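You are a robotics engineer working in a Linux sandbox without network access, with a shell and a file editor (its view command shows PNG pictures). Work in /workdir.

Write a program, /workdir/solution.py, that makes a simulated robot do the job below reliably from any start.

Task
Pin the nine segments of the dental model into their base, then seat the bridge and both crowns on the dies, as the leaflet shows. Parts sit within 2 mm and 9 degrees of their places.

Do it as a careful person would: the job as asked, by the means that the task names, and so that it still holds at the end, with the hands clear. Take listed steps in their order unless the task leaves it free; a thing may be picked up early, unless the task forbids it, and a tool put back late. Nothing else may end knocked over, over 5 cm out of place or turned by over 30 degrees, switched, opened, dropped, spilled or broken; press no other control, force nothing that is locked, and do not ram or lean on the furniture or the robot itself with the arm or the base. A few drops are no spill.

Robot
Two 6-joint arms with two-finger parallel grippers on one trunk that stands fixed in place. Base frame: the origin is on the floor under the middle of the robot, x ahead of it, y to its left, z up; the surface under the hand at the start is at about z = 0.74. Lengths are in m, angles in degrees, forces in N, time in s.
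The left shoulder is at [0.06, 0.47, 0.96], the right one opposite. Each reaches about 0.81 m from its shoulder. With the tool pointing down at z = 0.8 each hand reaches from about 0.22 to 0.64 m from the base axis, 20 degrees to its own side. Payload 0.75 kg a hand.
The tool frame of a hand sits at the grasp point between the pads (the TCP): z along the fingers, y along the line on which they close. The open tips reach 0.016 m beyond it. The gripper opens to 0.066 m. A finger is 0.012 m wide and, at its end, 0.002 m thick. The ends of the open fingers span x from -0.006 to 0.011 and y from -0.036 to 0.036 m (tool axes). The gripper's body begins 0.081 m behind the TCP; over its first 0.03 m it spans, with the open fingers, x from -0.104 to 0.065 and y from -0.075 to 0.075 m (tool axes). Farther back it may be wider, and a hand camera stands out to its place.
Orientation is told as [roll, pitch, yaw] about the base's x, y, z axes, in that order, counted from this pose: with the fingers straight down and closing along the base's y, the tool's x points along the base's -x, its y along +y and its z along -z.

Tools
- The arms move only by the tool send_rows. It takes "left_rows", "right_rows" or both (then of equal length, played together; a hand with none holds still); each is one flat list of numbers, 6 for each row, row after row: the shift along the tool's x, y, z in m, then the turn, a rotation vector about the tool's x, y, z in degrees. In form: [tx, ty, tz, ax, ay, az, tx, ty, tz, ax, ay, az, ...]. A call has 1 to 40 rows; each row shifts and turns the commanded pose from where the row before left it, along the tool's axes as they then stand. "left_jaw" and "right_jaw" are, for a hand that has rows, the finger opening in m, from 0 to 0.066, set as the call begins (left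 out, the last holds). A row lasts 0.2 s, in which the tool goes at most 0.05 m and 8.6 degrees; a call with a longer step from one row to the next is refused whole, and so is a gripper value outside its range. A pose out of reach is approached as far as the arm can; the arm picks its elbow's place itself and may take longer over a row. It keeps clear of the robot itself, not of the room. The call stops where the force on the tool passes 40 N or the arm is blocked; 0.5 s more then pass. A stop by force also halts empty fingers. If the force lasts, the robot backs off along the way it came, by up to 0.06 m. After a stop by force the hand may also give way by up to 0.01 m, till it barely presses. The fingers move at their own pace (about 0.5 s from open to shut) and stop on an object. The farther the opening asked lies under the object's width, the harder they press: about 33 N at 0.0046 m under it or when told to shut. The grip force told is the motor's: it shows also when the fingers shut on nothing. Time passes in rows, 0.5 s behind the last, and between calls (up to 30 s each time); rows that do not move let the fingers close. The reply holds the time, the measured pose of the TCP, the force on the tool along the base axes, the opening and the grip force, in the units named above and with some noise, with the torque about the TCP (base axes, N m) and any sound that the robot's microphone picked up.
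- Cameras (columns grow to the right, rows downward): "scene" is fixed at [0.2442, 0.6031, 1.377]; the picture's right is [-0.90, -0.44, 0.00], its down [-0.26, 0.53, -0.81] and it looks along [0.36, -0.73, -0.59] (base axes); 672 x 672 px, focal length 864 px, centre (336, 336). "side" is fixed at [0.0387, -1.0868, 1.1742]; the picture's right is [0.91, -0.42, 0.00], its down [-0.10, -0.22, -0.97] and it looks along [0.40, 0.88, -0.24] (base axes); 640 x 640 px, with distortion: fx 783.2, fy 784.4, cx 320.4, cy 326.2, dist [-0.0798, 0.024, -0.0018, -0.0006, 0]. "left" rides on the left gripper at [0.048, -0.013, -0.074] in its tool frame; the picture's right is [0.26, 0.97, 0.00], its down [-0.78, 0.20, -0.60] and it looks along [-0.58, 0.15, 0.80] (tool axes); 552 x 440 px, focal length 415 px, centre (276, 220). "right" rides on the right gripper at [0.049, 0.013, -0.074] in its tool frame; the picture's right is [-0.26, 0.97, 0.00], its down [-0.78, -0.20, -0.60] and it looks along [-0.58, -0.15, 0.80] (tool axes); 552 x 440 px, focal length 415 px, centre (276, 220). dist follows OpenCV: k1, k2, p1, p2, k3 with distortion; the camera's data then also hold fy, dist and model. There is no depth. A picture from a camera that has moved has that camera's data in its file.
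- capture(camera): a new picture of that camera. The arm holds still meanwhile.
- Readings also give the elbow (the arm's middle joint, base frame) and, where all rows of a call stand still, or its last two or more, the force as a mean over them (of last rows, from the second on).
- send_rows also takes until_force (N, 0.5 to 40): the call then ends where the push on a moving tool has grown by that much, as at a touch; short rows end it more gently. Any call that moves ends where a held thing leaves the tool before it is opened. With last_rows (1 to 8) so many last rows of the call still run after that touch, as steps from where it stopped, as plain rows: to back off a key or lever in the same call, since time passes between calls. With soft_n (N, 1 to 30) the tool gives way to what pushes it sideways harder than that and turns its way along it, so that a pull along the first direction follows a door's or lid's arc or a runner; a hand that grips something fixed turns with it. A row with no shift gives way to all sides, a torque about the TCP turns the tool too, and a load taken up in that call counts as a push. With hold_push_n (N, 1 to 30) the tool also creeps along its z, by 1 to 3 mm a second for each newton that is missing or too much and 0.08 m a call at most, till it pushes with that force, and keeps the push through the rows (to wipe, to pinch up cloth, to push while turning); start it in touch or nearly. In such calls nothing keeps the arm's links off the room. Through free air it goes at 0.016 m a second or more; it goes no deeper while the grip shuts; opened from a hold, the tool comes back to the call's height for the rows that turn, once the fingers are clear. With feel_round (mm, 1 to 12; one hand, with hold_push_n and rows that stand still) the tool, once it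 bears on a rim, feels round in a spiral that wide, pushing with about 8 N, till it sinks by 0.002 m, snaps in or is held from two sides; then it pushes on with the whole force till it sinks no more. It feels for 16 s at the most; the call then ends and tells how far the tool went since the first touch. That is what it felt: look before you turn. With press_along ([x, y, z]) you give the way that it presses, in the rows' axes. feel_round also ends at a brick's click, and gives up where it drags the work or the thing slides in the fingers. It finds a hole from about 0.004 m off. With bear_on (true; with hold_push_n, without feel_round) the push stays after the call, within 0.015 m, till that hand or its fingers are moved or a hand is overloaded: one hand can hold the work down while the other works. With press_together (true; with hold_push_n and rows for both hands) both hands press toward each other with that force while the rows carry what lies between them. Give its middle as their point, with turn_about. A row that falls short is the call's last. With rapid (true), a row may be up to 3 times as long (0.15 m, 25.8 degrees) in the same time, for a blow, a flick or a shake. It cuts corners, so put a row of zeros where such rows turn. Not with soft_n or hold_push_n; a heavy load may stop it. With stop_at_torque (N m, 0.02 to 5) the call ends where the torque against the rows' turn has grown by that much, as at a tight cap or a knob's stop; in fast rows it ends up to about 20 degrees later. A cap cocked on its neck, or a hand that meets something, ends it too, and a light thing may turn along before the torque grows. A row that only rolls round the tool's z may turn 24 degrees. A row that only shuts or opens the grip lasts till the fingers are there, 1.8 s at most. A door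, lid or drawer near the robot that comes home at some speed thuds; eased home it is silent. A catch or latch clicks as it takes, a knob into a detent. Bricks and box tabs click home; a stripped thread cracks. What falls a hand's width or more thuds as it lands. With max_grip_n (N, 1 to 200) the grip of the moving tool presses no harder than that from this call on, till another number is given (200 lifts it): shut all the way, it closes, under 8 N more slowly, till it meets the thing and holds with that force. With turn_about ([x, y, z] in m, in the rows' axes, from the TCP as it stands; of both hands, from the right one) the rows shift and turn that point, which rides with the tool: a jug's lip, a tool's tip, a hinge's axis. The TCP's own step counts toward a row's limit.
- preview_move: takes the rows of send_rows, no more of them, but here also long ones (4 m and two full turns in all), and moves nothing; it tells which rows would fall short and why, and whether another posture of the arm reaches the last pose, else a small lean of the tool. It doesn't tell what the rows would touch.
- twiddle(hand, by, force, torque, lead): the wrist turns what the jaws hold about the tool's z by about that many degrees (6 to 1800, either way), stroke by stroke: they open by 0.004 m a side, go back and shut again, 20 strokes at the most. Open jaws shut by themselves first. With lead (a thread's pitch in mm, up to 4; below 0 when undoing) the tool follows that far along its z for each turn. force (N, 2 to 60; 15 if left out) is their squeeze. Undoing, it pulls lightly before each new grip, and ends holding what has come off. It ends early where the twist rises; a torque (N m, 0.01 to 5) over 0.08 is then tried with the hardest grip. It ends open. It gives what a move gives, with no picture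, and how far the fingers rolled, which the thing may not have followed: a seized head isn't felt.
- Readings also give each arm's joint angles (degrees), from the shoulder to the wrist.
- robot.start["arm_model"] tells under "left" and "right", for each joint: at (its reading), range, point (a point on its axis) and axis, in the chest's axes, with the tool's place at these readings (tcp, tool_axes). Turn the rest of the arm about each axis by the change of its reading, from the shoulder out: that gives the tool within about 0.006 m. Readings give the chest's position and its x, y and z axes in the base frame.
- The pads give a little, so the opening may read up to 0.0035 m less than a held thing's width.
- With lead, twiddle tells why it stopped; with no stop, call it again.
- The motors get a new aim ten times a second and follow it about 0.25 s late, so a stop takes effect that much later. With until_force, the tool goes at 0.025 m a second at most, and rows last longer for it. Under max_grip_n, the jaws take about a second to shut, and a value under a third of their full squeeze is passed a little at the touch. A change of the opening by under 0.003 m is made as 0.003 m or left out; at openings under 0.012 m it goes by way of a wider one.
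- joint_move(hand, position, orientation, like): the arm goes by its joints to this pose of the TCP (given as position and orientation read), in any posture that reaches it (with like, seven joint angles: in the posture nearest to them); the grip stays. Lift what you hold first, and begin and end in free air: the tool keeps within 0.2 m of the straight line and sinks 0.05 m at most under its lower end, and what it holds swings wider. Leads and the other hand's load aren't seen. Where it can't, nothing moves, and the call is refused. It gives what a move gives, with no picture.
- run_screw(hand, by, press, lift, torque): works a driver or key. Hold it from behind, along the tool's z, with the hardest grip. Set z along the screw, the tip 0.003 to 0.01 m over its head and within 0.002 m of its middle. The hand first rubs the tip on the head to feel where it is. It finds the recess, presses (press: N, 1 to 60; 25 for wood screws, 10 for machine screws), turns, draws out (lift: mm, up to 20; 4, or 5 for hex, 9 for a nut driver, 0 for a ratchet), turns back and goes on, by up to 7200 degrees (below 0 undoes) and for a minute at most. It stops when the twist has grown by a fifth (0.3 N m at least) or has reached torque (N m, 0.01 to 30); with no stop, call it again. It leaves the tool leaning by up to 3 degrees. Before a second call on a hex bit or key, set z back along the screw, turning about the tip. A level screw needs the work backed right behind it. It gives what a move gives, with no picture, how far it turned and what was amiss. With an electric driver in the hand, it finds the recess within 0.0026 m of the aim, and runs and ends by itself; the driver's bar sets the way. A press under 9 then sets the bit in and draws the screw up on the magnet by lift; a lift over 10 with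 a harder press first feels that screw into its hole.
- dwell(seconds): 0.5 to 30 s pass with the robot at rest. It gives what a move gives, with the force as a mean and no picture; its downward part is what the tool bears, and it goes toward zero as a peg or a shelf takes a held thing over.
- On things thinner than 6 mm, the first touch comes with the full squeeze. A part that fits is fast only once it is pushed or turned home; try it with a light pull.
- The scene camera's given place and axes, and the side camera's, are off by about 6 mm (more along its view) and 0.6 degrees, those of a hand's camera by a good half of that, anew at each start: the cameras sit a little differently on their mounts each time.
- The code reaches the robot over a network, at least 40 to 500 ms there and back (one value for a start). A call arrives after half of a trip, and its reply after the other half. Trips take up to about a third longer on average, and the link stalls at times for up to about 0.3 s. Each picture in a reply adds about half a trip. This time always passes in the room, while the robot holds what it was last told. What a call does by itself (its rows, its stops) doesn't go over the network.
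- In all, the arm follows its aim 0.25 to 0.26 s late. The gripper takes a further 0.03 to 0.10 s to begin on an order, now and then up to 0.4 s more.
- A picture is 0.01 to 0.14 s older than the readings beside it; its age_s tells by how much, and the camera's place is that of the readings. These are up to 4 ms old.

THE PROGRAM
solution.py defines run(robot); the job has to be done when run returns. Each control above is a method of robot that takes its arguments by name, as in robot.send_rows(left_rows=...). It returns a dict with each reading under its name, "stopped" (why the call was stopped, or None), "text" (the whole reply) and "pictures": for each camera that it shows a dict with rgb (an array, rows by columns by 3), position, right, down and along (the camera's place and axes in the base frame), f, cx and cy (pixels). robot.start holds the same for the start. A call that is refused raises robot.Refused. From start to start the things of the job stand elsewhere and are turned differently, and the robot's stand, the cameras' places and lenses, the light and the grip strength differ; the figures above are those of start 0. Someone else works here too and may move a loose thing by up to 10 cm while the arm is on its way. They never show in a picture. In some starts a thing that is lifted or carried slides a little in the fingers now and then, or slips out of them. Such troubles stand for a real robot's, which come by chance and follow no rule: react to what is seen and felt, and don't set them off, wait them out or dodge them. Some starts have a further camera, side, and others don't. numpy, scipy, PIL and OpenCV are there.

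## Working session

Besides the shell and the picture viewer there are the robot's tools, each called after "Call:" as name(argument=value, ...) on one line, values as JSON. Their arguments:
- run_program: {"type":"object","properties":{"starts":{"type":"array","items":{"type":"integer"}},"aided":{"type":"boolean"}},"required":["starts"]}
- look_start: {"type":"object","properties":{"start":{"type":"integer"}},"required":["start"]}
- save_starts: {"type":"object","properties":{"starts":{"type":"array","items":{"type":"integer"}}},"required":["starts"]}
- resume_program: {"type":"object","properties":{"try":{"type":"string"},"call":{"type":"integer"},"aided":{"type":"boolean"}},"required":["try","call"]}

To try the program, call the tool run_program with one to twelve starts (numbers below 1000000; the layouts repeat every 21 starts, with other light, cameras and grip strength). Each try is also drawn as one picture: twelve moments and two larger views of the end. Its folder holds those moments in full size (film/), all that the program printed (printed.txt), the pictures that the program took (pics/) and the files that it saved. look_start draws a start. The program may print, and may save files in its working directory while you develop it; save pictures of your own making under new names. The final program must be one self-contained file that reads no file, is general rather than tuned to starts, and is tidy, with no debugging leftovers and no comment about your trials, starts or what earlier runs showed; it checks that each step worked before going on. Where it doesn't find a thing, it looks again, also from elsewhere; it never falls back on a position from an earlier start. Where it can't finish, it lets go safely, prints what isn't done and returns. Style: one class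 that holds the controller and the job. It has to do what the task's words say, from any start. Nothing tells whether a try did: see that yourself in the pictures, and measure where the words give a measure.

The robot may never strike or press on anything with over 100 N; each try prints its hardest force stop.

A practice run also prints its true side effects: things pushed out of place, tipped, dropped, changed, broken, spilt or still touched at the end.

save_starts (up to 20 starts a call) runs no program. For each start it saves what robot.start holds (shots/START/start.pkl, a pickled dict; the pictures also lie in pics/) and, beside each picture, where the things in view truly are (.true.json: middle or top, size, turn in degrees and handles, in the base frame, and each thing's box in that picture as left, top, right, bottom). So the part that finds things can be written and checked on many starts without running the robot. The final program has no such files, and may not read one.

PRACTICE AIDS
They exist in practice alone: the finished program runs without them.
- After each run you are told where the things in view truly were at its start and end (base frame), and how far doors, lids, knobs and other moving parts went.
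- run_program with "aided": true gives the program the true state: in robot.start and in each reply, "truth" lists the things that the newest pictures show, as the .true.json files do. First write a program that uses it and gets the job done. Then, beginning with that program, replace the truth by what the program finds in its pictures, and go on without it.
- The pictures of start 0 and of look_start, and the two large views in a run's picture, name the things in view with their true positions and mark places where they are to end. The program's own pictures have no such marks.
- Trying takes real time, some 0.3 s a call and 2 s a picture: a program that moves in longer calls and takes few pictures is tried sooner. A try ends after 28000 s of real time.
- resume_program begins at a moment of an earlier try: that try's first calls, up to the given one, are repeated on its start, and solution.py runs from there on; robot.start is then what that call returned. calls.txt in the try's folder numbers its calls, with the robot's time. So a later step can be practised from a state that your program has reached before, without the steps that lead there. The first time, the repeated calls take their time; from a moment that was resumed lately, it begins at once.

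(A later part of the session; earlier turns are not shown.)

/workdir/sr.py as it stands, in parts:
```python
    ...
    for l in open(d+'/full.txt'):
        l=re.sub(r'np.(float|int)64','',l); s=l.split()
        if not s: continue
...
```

Call:
run_program(starts=[28,29], aided=true)

```text
start 28: the program ran to its end; ended at 4043 s after 3294 calls; force stops 0; side effects: none; picture: runs/053_start28/film.png
truly, at the start (base frame, m): front teeth segment middle [0.42, 0.182, 0.768], turned -96.0 degrees; canine segment middle [0.412, 0.136, 0.768], turned -96.0 degrees; premolar segment middle [0.5, -0.164, 0.768], turned -110.0 degrees; blue die middle [0.462, -0.267, 0.767], turned -110.0 degrees; green die middle [0.409, 0.101, 0.767], turned -96.0 degrees; purple die middle [0.487, -0.198, 0.767], turned -110.0 degrees; bare ridge segment middle [0.45, -0.299, 0.763], turned -110.0 degrees; red die middle [0.422, 0.231, 0.767], turned -96.0 degrees; back molar segment middle [0.475, -0.232, 0.767], turned -110.0 degrees; gold crown middle [0.584, -0.209, 0.75], turned -85.0 degrees; white crown middle [0.592, -0.299, 0.75], turned -85.0 degrees; silver bridge middle [0.589, -0.254, 0.75], turned 5.0 degrees; die stand middle [0.475, -0.231, 0.751], turned -110.0 degrees; die stand middle [0.416, 0.166, 0.751], turned -96.0 degrees; mixing tile middle [0.588, -0.254, 0.743], turned -85.0 degrees
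truly, at the end (base frame, m): front teeth segment middle [0.517, -0.033, 0.79], turned -75.0 degrees; canine segment middle [0.523, -0.014, 0.79], turned -141.0 degrees; premolar segment middle [0.533, -0.009, 0.79], turned -157.0 degrees; blue die middle [0.462, -0.267, 0.767], turned -110.0 degrees; green die middle [0.409, 0.102, 0.767], turned -96.0 degrees; purple die middle [0.53, -0.05, 0.789], turned -27.0 degrees; bare ridge segment middle [0.278, -0.111, 0.743], turned -152.0 degrees; red die middle [0.422, 0.231, 0.767], turned -96.0 degrees; back molar segment middle [0.475, -0.232, 0.767], turned -110.0 degrees; gold crown middle [0.584, -0.209, 0.75], turned -85.0 degrees; white crown middle [0.592, -0.299, 0.75], turned -85.0 degrees; silver bridge middle [0.589, -0.254, 0.75], turned 5.0 degrees; die stand middle [0.416, 0.166, 0.751], turned -96.0 degrees; die stand middle [0.475, -0.232, 0.751], turned -110.0 degrees; mixing tile middle [0.588, -0.254, 0.743], turned -85.0 degrees; leaflet middle [0.747, 0.112, 0.873], turned -108.0 degrees
Not done: bare ridge segment, blue die, red die, green die, back molar segment, silver bridge, gold crown, white crown. cpu 1015

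start 29: the program ran to its end; ended at 4567 s after 3731 calls; force stops 0; side effects: none; picture: runs/053_start29/film.png
truly, at the start (base frame, m): front teeth segment middle [0.532, 0.205, 0.768], turned -107.0 degrees; canine segment middle [0.515, 0.161, 0.768], turned -107.0 degrees; premolar segment middle [0.433, -0.047, 0.768], turned -85.0 degrees; blue die middle [0.442, -0.156, 0.767], turned -85.0 degrees; green die middle [0.505, 0.128, 0.767], turned -107.0 degrees; purple die middle [0.436, -0.082, 0.767], turned -85.0 degrees; bare ridge segment middle [0.445, -0.189, 0.763], turned -85.0 degrees; red die middle [0.544, 0.252, 0.767], turned -107.0 degrees; back molar segment middle [0.439, -0.118, 0.767], turned -85.0 degrees; gold crown middle [0.512, -0.218, 0.75], turned -87.0 degrees; white crown middle [0.517, -0.308, 0.75], turned -87.0 degrees; silver bridge middle [0.515, -0.263, 0.75], turned 3.0 degrees; die stand middle [0.524, 0.19, 0.751], turned -107.0 degrees; die stand middle [0.439, -0.118, 0.751], turned -85.0 degrees; mixing tile middle [0.515, -0.263, 0.743], turned -87.0 degrees
truly, at the end (base frame, m): front teeth segment middle [0.517, -0.033, 0.79], turned -76.0 degrees; canine segment middle [0.523, -0.014, 0.79], turned -141.0 degrees; premolar segment middle [0.533, -0.009, 0.79], turned -157.0 degrees; blue die middle [0.442, -0.156, 0.767], turned -85.0 degrees; green die middle [0.505, 0.128, 0.767], turned -107.0 degrees; purple die middle [0.529, -0.05, 0.789], turned -27.0 degrees; bare ridge segment middle [0.559, -0.056, 0.787], turned -148.0 degrees; red die middle [0.544, 0.252, 0.767], turned -107.0 degrees; back molar segment middle [0.438, -0.118, 0.767], turned -85.0 degrees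; gold crown middle [0.512, -0.218, 0.75], turned -87.0 degrees; white crown middle [0.517, -0.308, 0.75], turned -87.0 degrees; silver bridge middle [0.515, -0.263, 0.75], turned 3.0 degrees; die stand middle [0.439, -0.118, 0.751], turned -85.0 degrees; die stand middle [0.524, 0.19, 0.751], turned -107.0 degrees; mixing tile middle [0.515, -0.263, 0.743], turned -87.0 degrees
Not done: bare ridge segment, blue die, red die, green die, back molar segment, silver bridge, gold crown, white crown. cpu 1031
```

```bash
cd /workdir; python sr.py 053
```

```text
053_start28
 front@48  DROP(569,353,751) @94  DROP(464,288,743) @399  DROP(380,-40,744) @599 SEAR@619 odd0.42  DROP(442,-136,747) @874  DROP(438,-81,743) @1168 |r9 r0 t48 g w13.2/13.5 e-1 e-1 e-1 e-0 e-0 e-1 e-1 e-0 e-0 e-1 e-1 e-1 e-1 e-1 e-1 <the bare ridge segment does not go in.> e-0 e-1 e-1 e-1 e-1 e-0 e-0 e-0 e-0 e-1 e-0 e1 e1 e1 e1 e1 e1 <the bare ridge segment does not go in.> LAYI@1575 |r10 r0 t50 g g w13.2/13.5 e-1 e-1 e-1 e-2 e-1 e-1 e-1 e-1 e-1 e-1 e-2 e0 e0 e0 e-2 <the bare ridge segment does not go in.> LAYI@1838 |r12 r0 t51 g w13.2/13.5 e-2 e0 e0 e0 e0 e0 e-0 e-0 e0 e0 e0 e0 e0 e0 e-1 e-1 <the bare ridge segment does not go in.> LAYI@2091 |r9 r0 t49 g w13.2/13.5 e-2 e-0 e-0 e-0 e-0 e-1 e-2 e-1 e-1 e-1 e-1 e-1 e-1 <the bare ridge segment does not go in.> e-1 e-1 e-1 e-1 e-1 e-1 e-1 e-1 e-1 e-0 e-1 e-1 e-0 e-0 e-1 e-1 <the bare ridge segment does not go in.> LAYI@2579 |r9 r0 t48 g g w13.2/13.5 e-2 e-1 e-1 e-1 e-1 e-1 e-1 e-0 e-1 e-1 e-1 e-1 e-1 e-1 e-1 <the bare ridge segment does not go in.> LAYI@2834 |r12 r0 t46 g w13.2/13.6 e-0 e0 e0 e0 e-0 e-1 e-1 e-1 e0 e0 e0 e0 e0 e0 e0 e0 e0 e0 <the bare ridge segment does not go in.> e-0 e-0 e-1 e-1 e1 e1 e1 e-0 e-0 e0 e0 e0 e1 e0 e0 e0 e0 e0 e1 e1 e1 <the bare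 ridge segment does not go in.> <## FAILED the bare ridge segment could not be fitted> <Giving up: the bare ridge segment could not be fitted.> LAYI@3272
053_start29
 front@48  DROP(483,357,750) @94  DROP(320,210,744) @639  DROP(294,-283,744) @840 SEAR@861 odd0.41  DROP(420,-277,747) @1129  DROP(346,-431,743) @1291 |r16 r1 t-39 g w13.3/13.4 LAYI@1318 |r10 r0 t-41 g w13.3/13.5 LAYI@1367 |r9 r0 t48 g g w13.0/13.5 e-1 e-2 e-0 e-1 e-0 e-1 e-1 e-0 e-0 e1 e-2 e-2 e0 e-2 <the bare ridge segment does not go in.> e-0 e-1 e-2 e-1 e-2 e-1 e-1 e-1 e-1 e-1 e-1 e0 e1 e-1 e-0 e-1 <the bare ridge segment does not go in.> e-0 e-0 e-0 e-1 e-1 e-0 e-0 e0 e1 e0 e0 e0 e0 e0 e0 e0 e1 e1 e1 <the bare ridge segment does not go in.> LAYI@2063 |r10 r0 t48 g w13.3/13.5 e-1 e-1 e-2 e-1 e-1 e-0 e-1 e-1 e-1 e-1 e-1 e-1 e-0 e-1 e-1 <the bare ridge segment does not go in.> e-1 e-1 e-1 e-1 e-1 e-0 e-0 e0 e0 e-0 e-1 e-0 e-0 <the bare ridge segment does not go in.> e0 e-0 e0 e0 e0 e0 e-0 e-0 e-0 e-0 e-0 e0 e-1 e-1 <the bare ridge segment does not go in.> LAYI@2679 |r11 r0 t45 g g w13.3/13.5 e0 e-1 e-2 e-1 e-1 e-2 e-1 e-1 e-1 e-1 e-1 e-0 e-0 e-0 e-0 <the bare ridge segment does not go in.> e-0 e-0 e-0 e-0 e-0 e-0 e1 e1 e1 e1 e1 e1 e2 e2 e2 e2 e2 e2 <the bare ridge segment does not go in.> e2 e2 e2 e2 e2 e2 e3 e2 e2 <!!3719> <a move was stopped (stopped (right hand): the held thing left the tool; the comm> <## FAILED the bare ridge segment could not be fitted> <Giving up: the bare ridge segment could not be fitted.>
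```

```bash
cd /workdir; sed -i "s/out=out\[:out.rindex('\\\\n')+14\].split('|')\[0\]+/k=out.rindex('\\\\n'); out=out[:k]+out[k:].split('|')[0]+/" sr.py; python sr.py 053 | cut -c1-520 | grep -v "^ bare"; grep -n "== lostbare" runs/053_start28/full.txt; awk '/== lostbare/{on=1} on' runs/053_start28/full.txt | grep -v "^    m\|shown\|aim" | sed -E 's/np.(float|int)64//g; s/ +/ /g' | sed -n 8,42p | cut -c1-150
```

```text
053_start28
 front@48  DROP(569,353,751) @94 |l15 r1 t2 g g g w28.2/27.8 PASS@131 g w4.0/4.9 <the front teeth segment is not in the hand.> LAYI@170 |r13 r2 t48 g g w38.5/39.8 PASS@218 g w5.9/6.6 e-1 e-2 rel3.8 <the front teeth segment is not to be seen at its seat.> S[-0.1 -0.2 -0.1|-0 0 1]
 canine@348  DROP(464,288,743) @399 |l11 r1 t18 g w13.2/13.5 PASS@432 g w5.7/7.1 e-1 e-1 e-2 rel3.3 S[0.1 0.0 0.0|0 -0 0]
 purple@552  DROP(380,-40,744) @599 SEAR@619 odd0.42 |l10 r1 t35 g w13.2/13.5 PASS@728 g w2.9/3.6 e-2 rel5.6 S[-0.0 0.0 -0.2|-0 -1 -0]
 premolar@831  DROP(442,-136,747) @874 |r17 r3 t40 <the premolar segment is not where it was.> SEAR@918 odd0.38 |r16 r3 t35 g w23.5/23.9 LAYI@1019 |l6 r1 t49 g w15.0/15.1 e-2 rel5.8 S[-0.0 0.1 -0.5|0 -0 0]
053_start29
 front@48  DROP(483,357,750) @94 |l9 r4 t48 g w41.2/41.6 PASS@124 g g w4.1/4.9 e-3 rel7.3 S[-0.9 -1.0 5.9|-1 -9 -4] PRES@230 S[-0.7 -1.0 6.0|-1 -8 -4] S[-1.3 -0.7 6.1|-1 -8 -5] PRES@260 S[-1.2 -0.4 6.4|-4 -8 -4] |r3 r- t27 g w3.8/4.9 <!!307> <a move was stopped (stopped (right hand): the held thing left the tool; the comm> SEAR@329 odd0.23 |l6 r4 t20 g g w41.2/41.1 LAYI@439 |l10 r4 t41 g w41.2/41.6 PASS@491 g w4.1/4.9 e-4 rel3.4 S[-0.0 -0.2 0.0|-0 0 -0]
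 canine@585  DROP(320,210,744) @639 |l10 r0 t49 g w13.3/13.4 PASS@672 g g w5.8/7.1 e-2 rel4.1 S[-0.1 -0.0 -0.2|1 -0 1]
 purple@781  DROP(294,-283,744) @840 SEAR@861 odd0.41 |r10 r0 t51 g g w13.3/13.3 PASS@979 g g g w2.6/3.6 e-3 rel4.0 S[-0.0 -0.1 -0.2|0 0 -1]
 premolar@1079  DROP(420,-277,747) @1129 |r17 r3 t41 g w13.6/14.1 PASS@1160 g w13.0/15.0 e-3 rel5.5 S[-0.1 0.1 -0.1|-1 1 0]
649:== lostbare call 1168 t 1682.5
 o214 c1190r bare 0.90/87 [ 0.1 -0.3 -0.3] [-0.1 -0.1 -0.1] 0.2s
 o215 c1196r bare 0.93/84 [ 0.2 0. -0.3] [-0.1 0. 0. ] 0.2s
 grip miss [-0.61 -0.1 -0.21]
 width 13.2 13.53260118419184 0
 o216 c1201r bare 0.98/56 [-1. 0.6 -0.1] [0.4 0.1 0.4] 0.2s
 carry 8.094999722823768 54003.575829948735
 o217 c1217l base 0.86/378 [ 2.1 0.6 -0.6] [-0.3 0.2 -0.1] 0.4s
 o218 c1216r base 0.84/292 [1.5 1.7 1.4] [ 0.4 -0.6 0.3] 0.4s
 o219 c1216r+1217l bare 0.80/90 [-0.2 -0.2 1.2] [-1. -0.3 0. ] 0.3s
 o220 c1216r+1217l bare 0.77/90 [-0.2 -0.3 0.9] [-1.6 -0.1 0.1] 0.3s
 o221 c1216r+1217l bare 0.89/89 [-0.5 -0.4 2.1] [-1.2 -0.6 0.2] 0.3s
 at seat [ 2.39 -2.87 31.43] [-1.73 -0.29 -0.08]
 o222 c1229l base 0.87/341 [ 0.1 0.2 -0.4] [-0. 0.1 0. ] 0.4s
 o223 c1228r base 0.82/310 [0.7 0.4 0.4] [ 0.3 -0.4 0.1] 0.4s
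 o224 c1228r+1229l bare 0.88/76 [ 0.1 0. -0.4] [-0. -0.2 -0.1] 0.3s
 at seat [ 0.29 -0.14 10.85] [-0.44 -0.16 0.11]
 enter [-0.08 -0.41 -1.08 -0.1 -0.38 -1.16]
 o225 c1233l base 0.89/334 [ 0.1 -0. -0. ] [-0. 0. 0.] 0.4s
 o226 c1232r base 0.87/318 [-0.2 -0.1 -0.5] [ 0. -0. 0.] 0.4s
 o227 c1232r+1233l bare 0.85/86 [ 0.1 0.1 -0.1] [ 0.5 -0. 0.2] 0.3s
 at seat [ 0.56 -0.01 10.67] [-0.14 -0.29 0.43]
 o228 c1237l base 0.90/377 [ 0.1 -0. 0.1] [-0.1 0. 0. ] 0.4s
 o229 c1236r base 0.89/286 [-0. 0. 0.4] [ 0.1 -0. 0.1] 0.4s
 o230 c1236r+1237l bare 0.92/89 [-0.1 -0. 0.1] [-0.2 0.4 0.1] 0.3s
 at seat [ 4.75 0.09 28.72] [-0.41 0.12 0.35]
 o231 c1246l base 0.90/344 [-0.1 0. -0. ] [-0. 0. -0.] 0.4s
 o232 c1245r base 0.83/319 [ 0.4 0. -0.3] [ 0.2 -0.1 0. ] 0.4s
 o233 c1245r+1246l bare 0.78/88 [ 0.1 0. -0. ] [-0.2 -0.4 0.3] 0.3s
 o234 c1245r+1246l bare 0.77/88 [ 0.1 0. -0.1] [-0.3 -0.4 0.3] 0.3s
 o235 c1245r+1246l bare 0.72/59 [-1.4 -0.3 0.2] [-1.7 6.2 0.3] 0.4s
 at seat [ 0.19 0.67 13.21] [-0.28 -0.62 0.15]
 enter [ 0.29 1.1 -0.58 0.28 1.1 -0.59]
 enter [ 0.41 1.01 -0.55 0.39 1.02 -0.56]
 o236 c1259l base 0.91/331 [ 0.1 -0. -0.1] [0. 0. 0.] 0.4s
 o237 c1258r base 0.87/313 [-0.1 0.4 -0.1] [ 0.1 -0.2 0.1] 0.4s
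```

```bash
cd /workdir && ls && wc -l job.py
```

```text
__pycache__
an1.py
an10.py
an11.py
an12.py
an13.py
an14.py
an15.py
an16.py
an17.py
an2.py
an3.py
an4.py
an5.py
an6.py
an7.py
an8.py
an9.py
core.py
cr.py
cr2.py
crop.py
d1.py
dev.py
dv.py
ed.py
edge.py
f.sh
fitb.py
fitbase.py
fitbase2.py
fitc.py
fiterr.py
fitfinger.py
fitp.py
fitparts.py
fitring.py
fitt.py
job.py
kin.py
lg.sh
lib.py
model0.py
pics
plot.py
reach.py
reach2.py
rect.py
refit.py
rp.py
runs
seats.py
sheet.py
shots
sm.py
solution.py
sr.py
start0
t.py
t1.py
t2.py
t3.py
t4.py
t5.py
t6.py
t7.py
t8.py
tfind.py
tfing.py
tmp
top.py
tplan.py
v.py
vis0.py
wrap.py
1785 job.py
```

```bash
cd /workdir && sed -n 1,420p job.py
```

```text
"""Pins the nine segments of a dental model into their base, then seats the bridge and the crowns.

Lengths are in mm and poses are 4 x 4 matrices. One Kalman filter holds the poses of all things together with
the errors of the arms; it is fed by fitting the outlines of solid models to the hand cameras' pictures. While
one hand sets a part, the other watches it from the side.
"""
from functools import lru_cache
from itertools import product
from types import SimpleNamespace

import cv2
import numpy as np
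from scipy.spatial import ConvexHull
from scipy.spatial.transform import Rotation

# ---------------------------------------------------------------------------------------------------- geometry

UP = np.array([0., 0., 1.])
DOWN = np.diag([-1., 1., -1.])


def pose(rotation=np.eye(3), place=(0, 0, 0)):
    matrix = np.eye(4)
    matrix[:3, :3], matrix[:3, 3] = rotation, place
    return matrix


def rotation_of(vector):
    return cv2.Rodrigues(np.asarray(vector, float))[0]


def vector_of(rotation):
    return Rotation.from_matrix(rotation).as_rotvec()


def at(x, y, z, yaw=0.):
    """An upright pose, turned by yaw degrees."""
    return pose(rotation_of(UP * np.radians(yaw)), (x, y, z))


def raised(matrix, height):
    return at(0, 0, height) @ matrix


def inverse(matrix):
    return pose(matrix[:3, :3].T, -matrix[:3, :3].T @ matrix[:3, 3])


def put(matrix, points):
    return np.asarray(points) @ matrix[:3, :3].T + matrix[:3, 3]


def step(twist):
    """The pose that a shift and a rotation vector lead to."""
    return pose(rotation_of(twist[3:]), twist[:3])


def gap(start, end):
    """The shift and rotation vector from one pose to another, in the axes of the first."""
    between = inverse(start) @ end
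    return np.r_[between[:3, 3], vector_of(between[:3, :3])]


def adjoint(matrix):
    """Carries small twists out of a frame into its parent."""
    rotation = matrix[:3, :3]
    return np.block([[rotation, np.cross(matrix[:3, 3], rotation.T).T], [np.zeros((3, 3)), rotation]])


def aimed(azimuth, tilt):
    """Tool axes with the fingers leaning from straight down toward the azimuth."""
    return rotation_of([0, 0, np.radians(azimuth)]) @ rotation_of([0, -np.radians(tilt), 0]) @ DOWN


def unit(vectors):
    return vectors / (np.linalg.norm(vectors, axis=-1, keepdims=True) + 1e-12)


def spread(shift, turn):
    """A pose's covariance from its deviations in mm and degrees."""
    return np.diag(np.r_[np.broadcast_to(shift, 3), np.radians(np.broadcast_to(turn, 3))] ** 2)


# -------------------------------------------------------------------------------------------------------- arms

SIDE = {'left': 1, 'right': -1}
OTHER = {'left': 'right', 'right': 'left'}
UPPER_ARM, FOREARM, WRIST = np.hypot(60, 300), 300., 199.7
SAG, FRICTION = np.radians([[0, -1.35, -.4, 0, -.2, 0], [.25, .85, .35, .18, .2, .26]])
DECISIVE = np.radians([.35, .5, .6, .7, .7, .7])
JOINT_RANGE = np.radians([[-170, 170], [-100, 69.5], [4, 175], [-170, 170], [3, 124], [-170, 170]])


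def shoulder(hand):
    return np.array([60., 470. * SIDE[hand], 960.])


def bearing(hand, point):
    """The azimuth of a point, seen from a hand's shoulder."""
    return np.degrees(np.arctan2(*(point - shoulder(hand))[1::-1]))


def forward(hand, joints):
    """The tool's pose, the joints' twists and the elbow's place."""
    turning, bending = UP * -SIDE[hand], np.array([0., 1., 0.])
    links = ((0, 0, 0), (0, 0, 0), (60, 0, 300), (0, 0, 0), (0, 0, FOREARM), (0, 0, 0))
    rotation, place, axes, places = np.eye(3), shoulder(hand), [], []
    for link, axis, angle in zip(links, (turning, bending, bending, turning, bending, turning), joints):
        place = place + rotation @ link
        axes.append(rotation @ axis)
        places.append(place)
        rotation = rotation @ rotation_of(axis * angle)
    return pose(rotation, place + WRIST * rotation[:, 2]), np.c_[np.cross(places, axes), axes].T, places[2]


def reach_left(hand, tool):
    """How much farther the arm could stretch."""
    return UPPER_ARM + FOREARM - np.linalg.norm(put(tool, -WRIST * UP) - shoulder(hand))


def within_reach(hand, tool, spare):
    """The pose, drawn toward the shoulder till the arm has so much reach to spare."""
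    inward = unit((shoulder(hand) - put(tool, -WRIST * UP)) * [1, 1, 0])
    return at(*inward * max(0., spare - reach_left(hand, tool))) @ tool


def solve_arm(hand, tool):
    """The joint angles for a tool pose, elbow up; None out of reach."""
    wrist = put(tool, -WRIST * UP) - shoulder(hand)
    cosine = (wrist @ wrist - UPPER_ARM ** 2 - FOREARM ** 2) / (2 * UPPER_ARM * FOREARM)
    if abs(cosine) > 0.9995:
        return None
    bend, lean, waist = np.arccos(cosine), np.arctan2(60, 300), np.arctan2(wrist[1], wrist[0])
    upper = (np.arctan2(np.hypot(*wrist[:2]), wrist[2]) - lean
             - np.arctan2(FOREARM * np.sin(bend), UPPER_ARM + FOREARM * cosine))
    rest = (rotation_of(UP * waist) @ rotation_of([0, upper + bend + lean, 0])).T @ tool[:3, :3]
    sign = -SIDE[hand]
    joints = np.array([sign * waist, upper, bend + lean, sign * np.arctan2(rest[1, 2], rest[0, 2]),
                       np.arccos(np.clip(rest[2, 2], -1, 1)), sign * np.arctan2(rest[2, 1], -rest[2, 0])])
    return joints if np.all((joints > JOINT_RANGE[:, 0]) & (joints < JOINT_RANGE[:, 1])) else None


def trail_terms(hand, joints, ways):
    """How the joints' sags and frictions add up to their lag behind the command when they slide these ways."""
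    loads = np.ones(6)
    loads[1] = np.linalg.norm((put(forward(hand, joints)[0], -100 * UP) - shoulder(hand))[:2]) / 550
    return loads[:, None] * np.c_[np.eye(6), np.diag(ways)]


def tool_from(position, orientation):
    return pose(Rotation.from_euler('xyz', orientation, degrees=True).as_matrix() @ DOWN, np.array(position) * 1e3)


def read_joints(reply, hand):
    """The joint angles that agree best with all readings of an arm."""
    joints = np.radians(np.delete(reply[hand + '_joint angles'], 2))
    read = tool_from(reply[hand + '_position'], reply[hand + '_orientation'])
    tool, twists, elbow = forward(hand, joints)
    weights = np.r_[1, 1, 1, np.full(3, np.degrees(1))]
    rows = np.vstack([weights[:, None] * adjoint(inverse(tool)) @ twists, np.degrees(np.eye(6)),
                      (adjoint(at(*-elbow)) @ twists)[:3] * [1, 1, 0, 0, 0, 0]])
    misses = np.r_[weights * gap(tool, read), np.zeros(6), np.array(reply[hand + '_elbow']) * 1e3 - elbow]
    return joints + np.linalg.lstsq(rows, misses, rcond=None)[0]


# ------------------------------------------------------------------------------------------------ solid models

# What sets a colour off from the pale bench, as weights of red, green and blue and of a change either way (gloss).
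TINT = {'pale': (0, 0, 0, 0), 'dark': (-1 / 3, -1 / 3, -1 / 3, 0), 'tan': (.5, .5, -1, 0), 'red': (1, -.7, -.3, 0),
        'green': (-.7, .8, -.4, 0), 'blue': (-.6, -.5, .8, 0), 'purple': (.3, -1, .5, 0),
        'gold': (.4, .3, -1, .3), 'silver': (-.08, -.08, -.08, .6), 'white': (0, 0, 0, .35),
        'glazed': (-.12, -.12, -.12, .7)}


def box(xs, ys, zs):
    return np.array(list(product(xs, ys, zs)), float)


def rings(x, y, levels, oval=1., turn=0., corners=10):
    """Corners of a round body with the given (height, radius) levels."""
    angles = (np.arange(corners) + .5) * 2 * np.pi / corners
    points = [(r * np.cos(a), r * oval * np.sin(a), z) for z, r in levels for a in angles]
    return put(at(x, y, 0, -np.degrees(turn)), points)


def slab(half_outline, levels):
    """Corners of a plate that is symmetric about its x axis, with the given (height, inset) levels."""
    outline = np.vstack([half_outline, np.array(half_outline)[::-1] * [1, -1]])
    normals = unit(np.roll(outline, -1, 0) - outline)[:, ::-1] * [1, -1]
    before = np.roll(normals, 1, 0)
    outward = (normals + before) / (1 + (normals * before).sum(1))[:, None]
    return np.vstack([np.c_[outline - inset * outward, np.full(len(outline), z)] for z, inset in levels])


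def model(pieces, spacing=.6):
    """A body made of convex (corners, colour) pieces, with points along all their edges."""
    solids, samples, cones = [], [], []
    for index, (corners, colour) in enumerate(pieces):
        hull = ConvexHull(corners)
        centre = corners.mean(0)
        radius = np.linalg.norm(corners - centre, axis=1).max()
        solids.append(SimpleNamespace(planes=np.unique(hull.equations.round(5), axis=0), corners=corners,
                                      centre=centre, radius=radius, tint=TINT[colour]))
        cones += [np.r_[(face.sum(0) + centre) / 4, abs(np.linalg.det(face - centre))] for face in corners[hull.simplices]]
        for face, side in product(range(len(hull.simplices)), range(3)):
            normal, next_normal = hull.equations[[face, hull.neighbors[face, side]], :3]
            if face < hull.neighbors[face, side] and normal @ next_normal < .9999:
                start, end = corners[np.delete(hull.simplices[face], side)]
                count = int(np.linalg.norm(end - start) / (spacing * max(1., radius / 25))) + 1
                samples += [np.r_[start + (end - start) * (i + .5) / count, (end - start) / count,
                                  normal, next_normal, index] for i in range(count)]
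    points, runs, normals, next_normals, owners = np.split(np.array(samples), [3, 6, 9, 12], axis=1)
    middle = np.average(np.array(cones)[:, :3], 0, np.array(cones)[:, 3])
    return SimpleNamespace(solids=solids, points=points, runs=runs, normals=normals, next_normals=next_normals,
                           owners=owners[:, 0].astype(int), middle=middle)


def entry(planes, origins, rays):
    """How far along each ray a convex solid begins; infinite where the ray's line misses it."""
    rates = rays @ planes[:, :3].T + 1e-9
    crossings = -(origins @ planes[:, :3].T + planes[:, 3]) / rates
    near = np.where(rates < 0, crossings, -np.inf).max(-1)
    return np.where(near < np.where(rates > 0, crossings, np.inf).min(-1), near, np.inf)


def covers(shape, points):
    """Which points, in the model's axes, lie over or under its first piece."""
    return np.isfinite(entry(shape.solids[0].planes, points, UP))


def clearance(bodies, points):
    """The least distance (or a little less) from the points to the (pose, model) bodies."""
    return min((put(inverse(place), points) @ solid.planes[:, :3].T + solid.planes[:, 3]).max(1).min()
               for place, shape in bodies for solid in shape.solids)


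# A segment's x runs along the arch, its y toward the tongue, and z = 0 is its sole. Its gum is a profile swept
# through (x, y, turn) stations; teeth are (x, y, half length, half width, height, turn); a die has
# (x, y, stump radius, collar radius); the first pin is the thick one.
TOOTH = ((0, .88), (.32, 1.01), (.62, 1.), (.96, .74), (1., .58))
SHOULDER, STUMP_TOP = 15., 20.
CROSS_PINS = ((0, -3.56), (0, 3.56))
SEGMENTS = {
    'front teeth segment': dict(
        seat=(-23.14, -2.76, -75.61), stand='left stand', slot=(-16.27, 2.81), pins=((-12.28, 3.62), (13.25, 2.42)),
        stations=((-14.9, 6.7, 1.04), (-10.67, 1.08, .68), (-5.56, -2.04, .34), (0, -3.05, 0), (5.44, -2.12, -.3),
                  (10.88, .38, -.62), (16.4, 4.78, -.75)),
        teeth=((-13.15, 4.42, 3.25, 2.63, 7.7, .95), (-7.73, -.61, 4.25, 2.73, 8.4, .55),
               (.35, -2.68, 4.38, 2.7, 8.4, -.03), (7.57, -.97, 3.31, 2.63, 7.7, -.41),
               (13.59, 2.68, 3.88, 3.47, 8.35, -.67))),
    'canine segment': dict(
        seat=(-17.12, 15.62, -142.87), stand='left stand', slot=(30.16, 0), pins=CROSS_PINS,
        stations=((-3.5, 0, .09), (3.5, 0, -.11)), teeth=((0, 0, 3.9, 3.73, 8.4, 0),)),
    'purple die': dict(
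        seat=(-10.8, -19.38, -27.36), stand='right stand', slot=(-35.9, 0), pins=CROSS_PINS,
        stations=((-3.63, 0, .08), (3.63, 0, -.07)), die=(0, .14, 1.97, 3.53)),
    'premolar segment': dict(
        seat=(-7.09, 20.92, -156.76), stand='right stand', slot=(-71.38, 0), pins=((-3.51, -.1), (3.45, -.13)),
        stations=((-7.4, 0, .11), (0, -.45, 0), (7.4, 0, -.13)),
        teeth=((-3.95, -.05, 3.88, 4.62, 7.5, .03), (3.75, -.05, 3.92, 4.62, 7.6, -.05))),
    'bare ridge segment': dict(
        seat=(-3.8, -22.41, -19.94), stand='right stand', slot=(71.19, 0), pins=CROSS_PINS,
        stations=((-3.47, 0, .04), (3.47, 0, -.05))),
    'blue die': dict(
        seat=(5.49, 25.11, -168.21), stand='right stand', slot=(37.76, 0), pins=CROSS_PINS,
        stations=((-5.42, 0, .06), (5.42, 0, -.07)), die=(-.05, .14, 3.42, 5.1)),
    'red die': dict(
        seat=(5.21, -25.02, -12.48), stand='left stand', slot=(-64.4, 0), pins=CROSS_PINS,
        stations=((-5.41, 0, .06), (5.41, 0, -.06)), die=(-.05, .12, 3.42, 5.1)),
    'green die': dict(
        seat=(17.55, 26.8, -175.86), stand='left stand', slot=(64.41, 0), pins=CROSS_PINS,
        stations=((-6.28, 0, .06), (6.28, 0, -.06)), die=(.92, .08, 3.42, 5.1)),
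    'back molar segment': dict(
        seat=(18.69, -26.8, -3.93), stand='right stand', slot=(0, 0), pins=((-3.81, .03), (3.96, .03)),
        stations=((-7.8, 0, .08), (0, -.3, 0), (7.9, 0, -.08)), teeth=((-2.35, 0, 5.5, 5.45, 7.15, 0),)),
}
CROWN = ((0, 4.7), (2.8, 5.12), (5.3, 5.05), (7.4, 4.5), (8.15, 3.25))
BRIDGE = ((-8.5, 0, ((0, 3.35), (2.8, 3.62), (5.3, 3.6), (7.4, 3.1), (7.95, 2.1))),
          (-1., -.3, ((.3, 1.4), (2.2, 2.8), (4.6, 3.55), (6.8, 3.45), (7.5, 2.9))), (8.5, 0, CROWN))


def segment(name, seat, stand, slot, pins, stations, teeth=(), die=None):
    top = 14.9 if teeth else 12.55 if die else 14.
    across, heights = np.array([(-6.77, 0), (6.77, 0), (-6.77, 10.1), (6.77, 10.1), (-4.55, top), (4.55, top)]).T
    sections = [np.c_[x + across * np.sin(a), y + across * np.cos(a), heights] for x, y, a in stations]
    pieces = [(np.vstack(pair), 'tan') for pair in zip(sections, sections[1:])]
    pieces += [(rings(*pins[0], ((0, 1.22), (-7.4, 1.22), (-11, .35))), 'tan'),
               (rings(*pins[1], ((0, .82), (-5.3, .82), (-8.7, .3))), 'tan')]
    for x, y, length, width, height, turn in teeth:
        pieces.append((rings(x, y, [(top + z * height, r * length) for z, r in TOOTH], width / length, turn), 'tan'))
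    holds = [(x, y, top + .5) for x, y, *_ in teeth] or [(0, 0, 7.2)]
    if len(teeth) > 2:
        holds.append(np.mean([holds[0], holds[-1]], 0))
    if die:
        x, y, stump, collar = die
        pieces += [(rings(x, y, ((top, .9 * collar), (SHOULDER, collar)), corners=12), 'tan'),
                   (rings(x, y, ((SHOULDER, stump), (STUMP_TOP, .87 * stump)), corners=16), name.split()[0])]
        holds = [(x, y, SHOULDER + 1.4)]
    return SimpleNamespace(shape=model(pieces), support=stand, slot=at(*slot, 0), seat=at(*seat[:2], 0, seat[2]),
                           hand=stand.split()[0], holds=holds, depth=11., pins=pins, dies=(), give=np.ones(3),
                           feet=np.c_[pins, (-11, -8.7)], least_share=.5, free_side=-np.sign(seat[1]) * (len(teeth) < 3))


def stump(die):
    return np.array([*SEGMENTS[die]['die'][:2], SHOULDER])


def stump_place(die):
    return put(at(*SEGMENTS[die]['seat'][:2], 0, SEGMENTS[die]['seat'][2]), stump(die))


def mouth(x, y, radius):
    return rings(x, y, ((-.03, radius), (.2, radius)), corners=12), 'dark'


def crown(die, colour, slot):
    shape = model([(rings(0, 0, CROWN, corners=16), colour), mouth(0, 0, 3.7)])
    return SimpleNamespace(shape=shape, support='tile', hand='right',
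                           slot=at(slot, 0, 0), seat=at(*stump_place(die), SEGMENTS[die]['seat'][2]), dies=(die,),
                           holds=[(0, 0, 2.2)], depth=STUMP_TOP - SHOULDER, pins=(), feet=np.zeros((1, 3)),
                           free_side=-1, give=np.array([.08, .25, .08]), least_share=.35)


def bridge():
    dies = ('purple die', 'red die')
    small, big = map(stump_place, dies)
    yaw = np.degrees(np.arctan2(*(big - small)[1::-1]))
    shape = model([(rings(*piece, corners=16), 'silver') for piece in BRIDGE] + [mouth(-8.5, 0, 2.3), mouth(8.5, 0, 3.7)])
    return SimpleNamespace(shape=shape, support='tile',
                           hand='right', slot=at(0, 0, 0, 90), seat=at(*(small + big) / 2, yaw), dies=dies,
                           holds=[(x, 0, 2.2) for x in (-6, 8.5)], depth=STUMP_TOP - SHOULDER, pins=(),
                           feet=np.array([(x, y, 0) for x, y, _ in BRIDGE[::-2]]), free_side=0,
                           give=np.array([.2, .6, .8]), least_share=.35)


# The parts in the leaflet's order.
PARTS = {name: segment(name, **sizes) for name, sizes in SEGMENTS.items()}
PARTS.update({'silver bridge': bridge(), 'gold crown': crown('blue die', 'gold', -45),
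              'white crown': crown('green die', 'white', 45)})

BENCH = 740.
BLOCK = ((37.6, 32), (28.3, 40.5), (12.6, 40.3), (-24.4, 29.4), (-39.1, 13.8))
RIM = ((41.5, 34.3), (29.9, 44.5), (12.2, 44.3), (-26.7, 33.1), (-43.1, 15.5))
HOLES = [(rings(*put(part.seat, (*pin, 0))[:2], ((-.2, radius), (.03, radius)), corners=12), 'dark')
         for part in PARTS.values() for pin, radius in zip(part.pins, (1.42, 1.02))]
STAND = model([(slab(((90, 22.5), (88.5, 24), (-88.5, 24), (-90, 22.5)), ((0, .5), (-.8, 0), (-22, 0))), 'dark')])
TILE = model([(slab(((64.9, 23.2), (64.2, 23.9), (-64.2, 23.9), (-64.9, 23.2)),
                    ((0, 1.1), (-1, 0), (-4.7, 0), (-6, .6))), 'glazed')])
BASE = model([(slab(RIM, ((-13.7, 1.15), (-15, 0), (-19.7, .5))), 'blue'),
              (slab(BLOCK, ((0, 0), (-13.7, -.25))), 'pale')] + HOLES)
FOOT = model([(box((-47, 47), (-47, 47), (-43.7, -38)), 'dark'), (rings(0, 0, ((-38, 28), (-20, 28))), 'dark')])

# What carries the parts: its model, the height of its top, the hand that looks for it, how it may be turned, and
# the weights of red, green and blue by which it stands out.
BLUISH, DARK, ACROSS = (-.5, -.4, .9), TINT['dark'][:3], range(-150, -29, 6)
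SUPPORTS = {
    'base': SimpleNamespace(shape=BASE, top=BENCH + 43.7, hand='right', yaws=range(-12, 13, 6), hue=BLUISH),
    'left stand': SimpleNamespace(shape=STAND, top=BENCH + 22, hand='left', yaws=ACROSS, hue=BLUISH),
    'right stand': SimpleNamespace(shape=STAND, top=BENCH + 22, hand='right', yaws=ACROSS, hue=BLUISH),
    'tile': SimpleNamespace(shape=TILE, top=BENCH + 6, hand='right', yaws=ACROSS, hue=DARK),
}
SHAPES = {name: thing.shape for name, thing in {**SUPPORTS, **PARTS}.items()}

# The hand in tool axes; a finger's y counts from its pad. With the tool leaning, NIB is the fingers' lowest spot.
FINGER_ROOT = box((-15.2, 16.25), (3.85, 19.05), (-22,))
FINGERTIP = np.vstack([box((-1.25, 8.7), (0, 1.6), (16.55,)), FINGER_ROOT])
FINGER_BACK = np.vstack([FINGER_ROOT, box((-32, 32), (2, 42), (-81,))])
FINGERS = {sign: model([(piece * [1, sign, 1], 'dark') for piece in (FINGERTIP, FINGER_BACK)]) for sign in (1, -1)}
PALM = model([(piece, 'dark') for piece in (
    box((-107, -20), (-24, 24), (-135, -81)), box((-32, 32), (-75, 75), (-118, -81)),
    box((-35, 35), (-35, 35), (-240, -118)), box((30, 68), (-32, 32), (-100, -65)))], spacing=4)
NIB = np.array([8.7, 0., 16.55])
PAD_GIVE = 1.6
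# Plans are weighed by costs: one that is awkward, one that is hopeless, and that of passing a part from hand to hand.
AWKWARD, HOPELESS, PASSING = 6., 18., 2.


def fingers(tool, opening):
    return [(tool @ at(0, sign * opening / 2, 0), shape) for sign, shape in FINGERS.items()]


def whole_hand(tool, opening):
    return fingers(tool, opening) + [(tool, PALM)]


def cloud(bodies, every=1):
    return np.vstack([put(place, shape.points[::every]) for place, shape in bodies])


def overlap(bodies, points, margin):
    """How far the (pose, model) bodies must rise to be clear of the points and of the bench."""
    rise = -np.inf
    for place, shape in bodies:
        local = put(inverse(place), points)
        for solid in shape.solids:
            rise = max(rise, BENCH + margin - put(place, solid.corners)[:, 2].min(),
                       -entry(solid.planes - [0, 0, 0, margin], local, place[2, :3]).min(initial=np.inf))
    return rise


def loosened(width):
    """The least opening that lets go of a width; the jaws reach narrower ones only by way of a wider one."""
    return max(width + 4, 12)


def release_height(tool, width, points):
    """How far over this pose the fingers can let go without touching the points."""
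    near = points[np.linalg.norm(points - tool[:3, 3], axis=1) < 60]
    return max(0., *(overlap(fingers(tool, opening), near, .4) for opening in np.linspace(width, loosened(width), 3)))


def pinch(points, tool):
    """Where the pads would meet a part: (middle along y, width, skew of the line between the two in degrees)."""
    x, y, z = put(inverse(tool), points).T
    back = 16.55 - z
    between = (back > 0) & (x > -1.25 - .362 * back) & (x < 8.7 + .196 * back)
    if between.sum() < 6:
        return 0., 0., 90.
    sides = []
    for sign in (1, -1):
```

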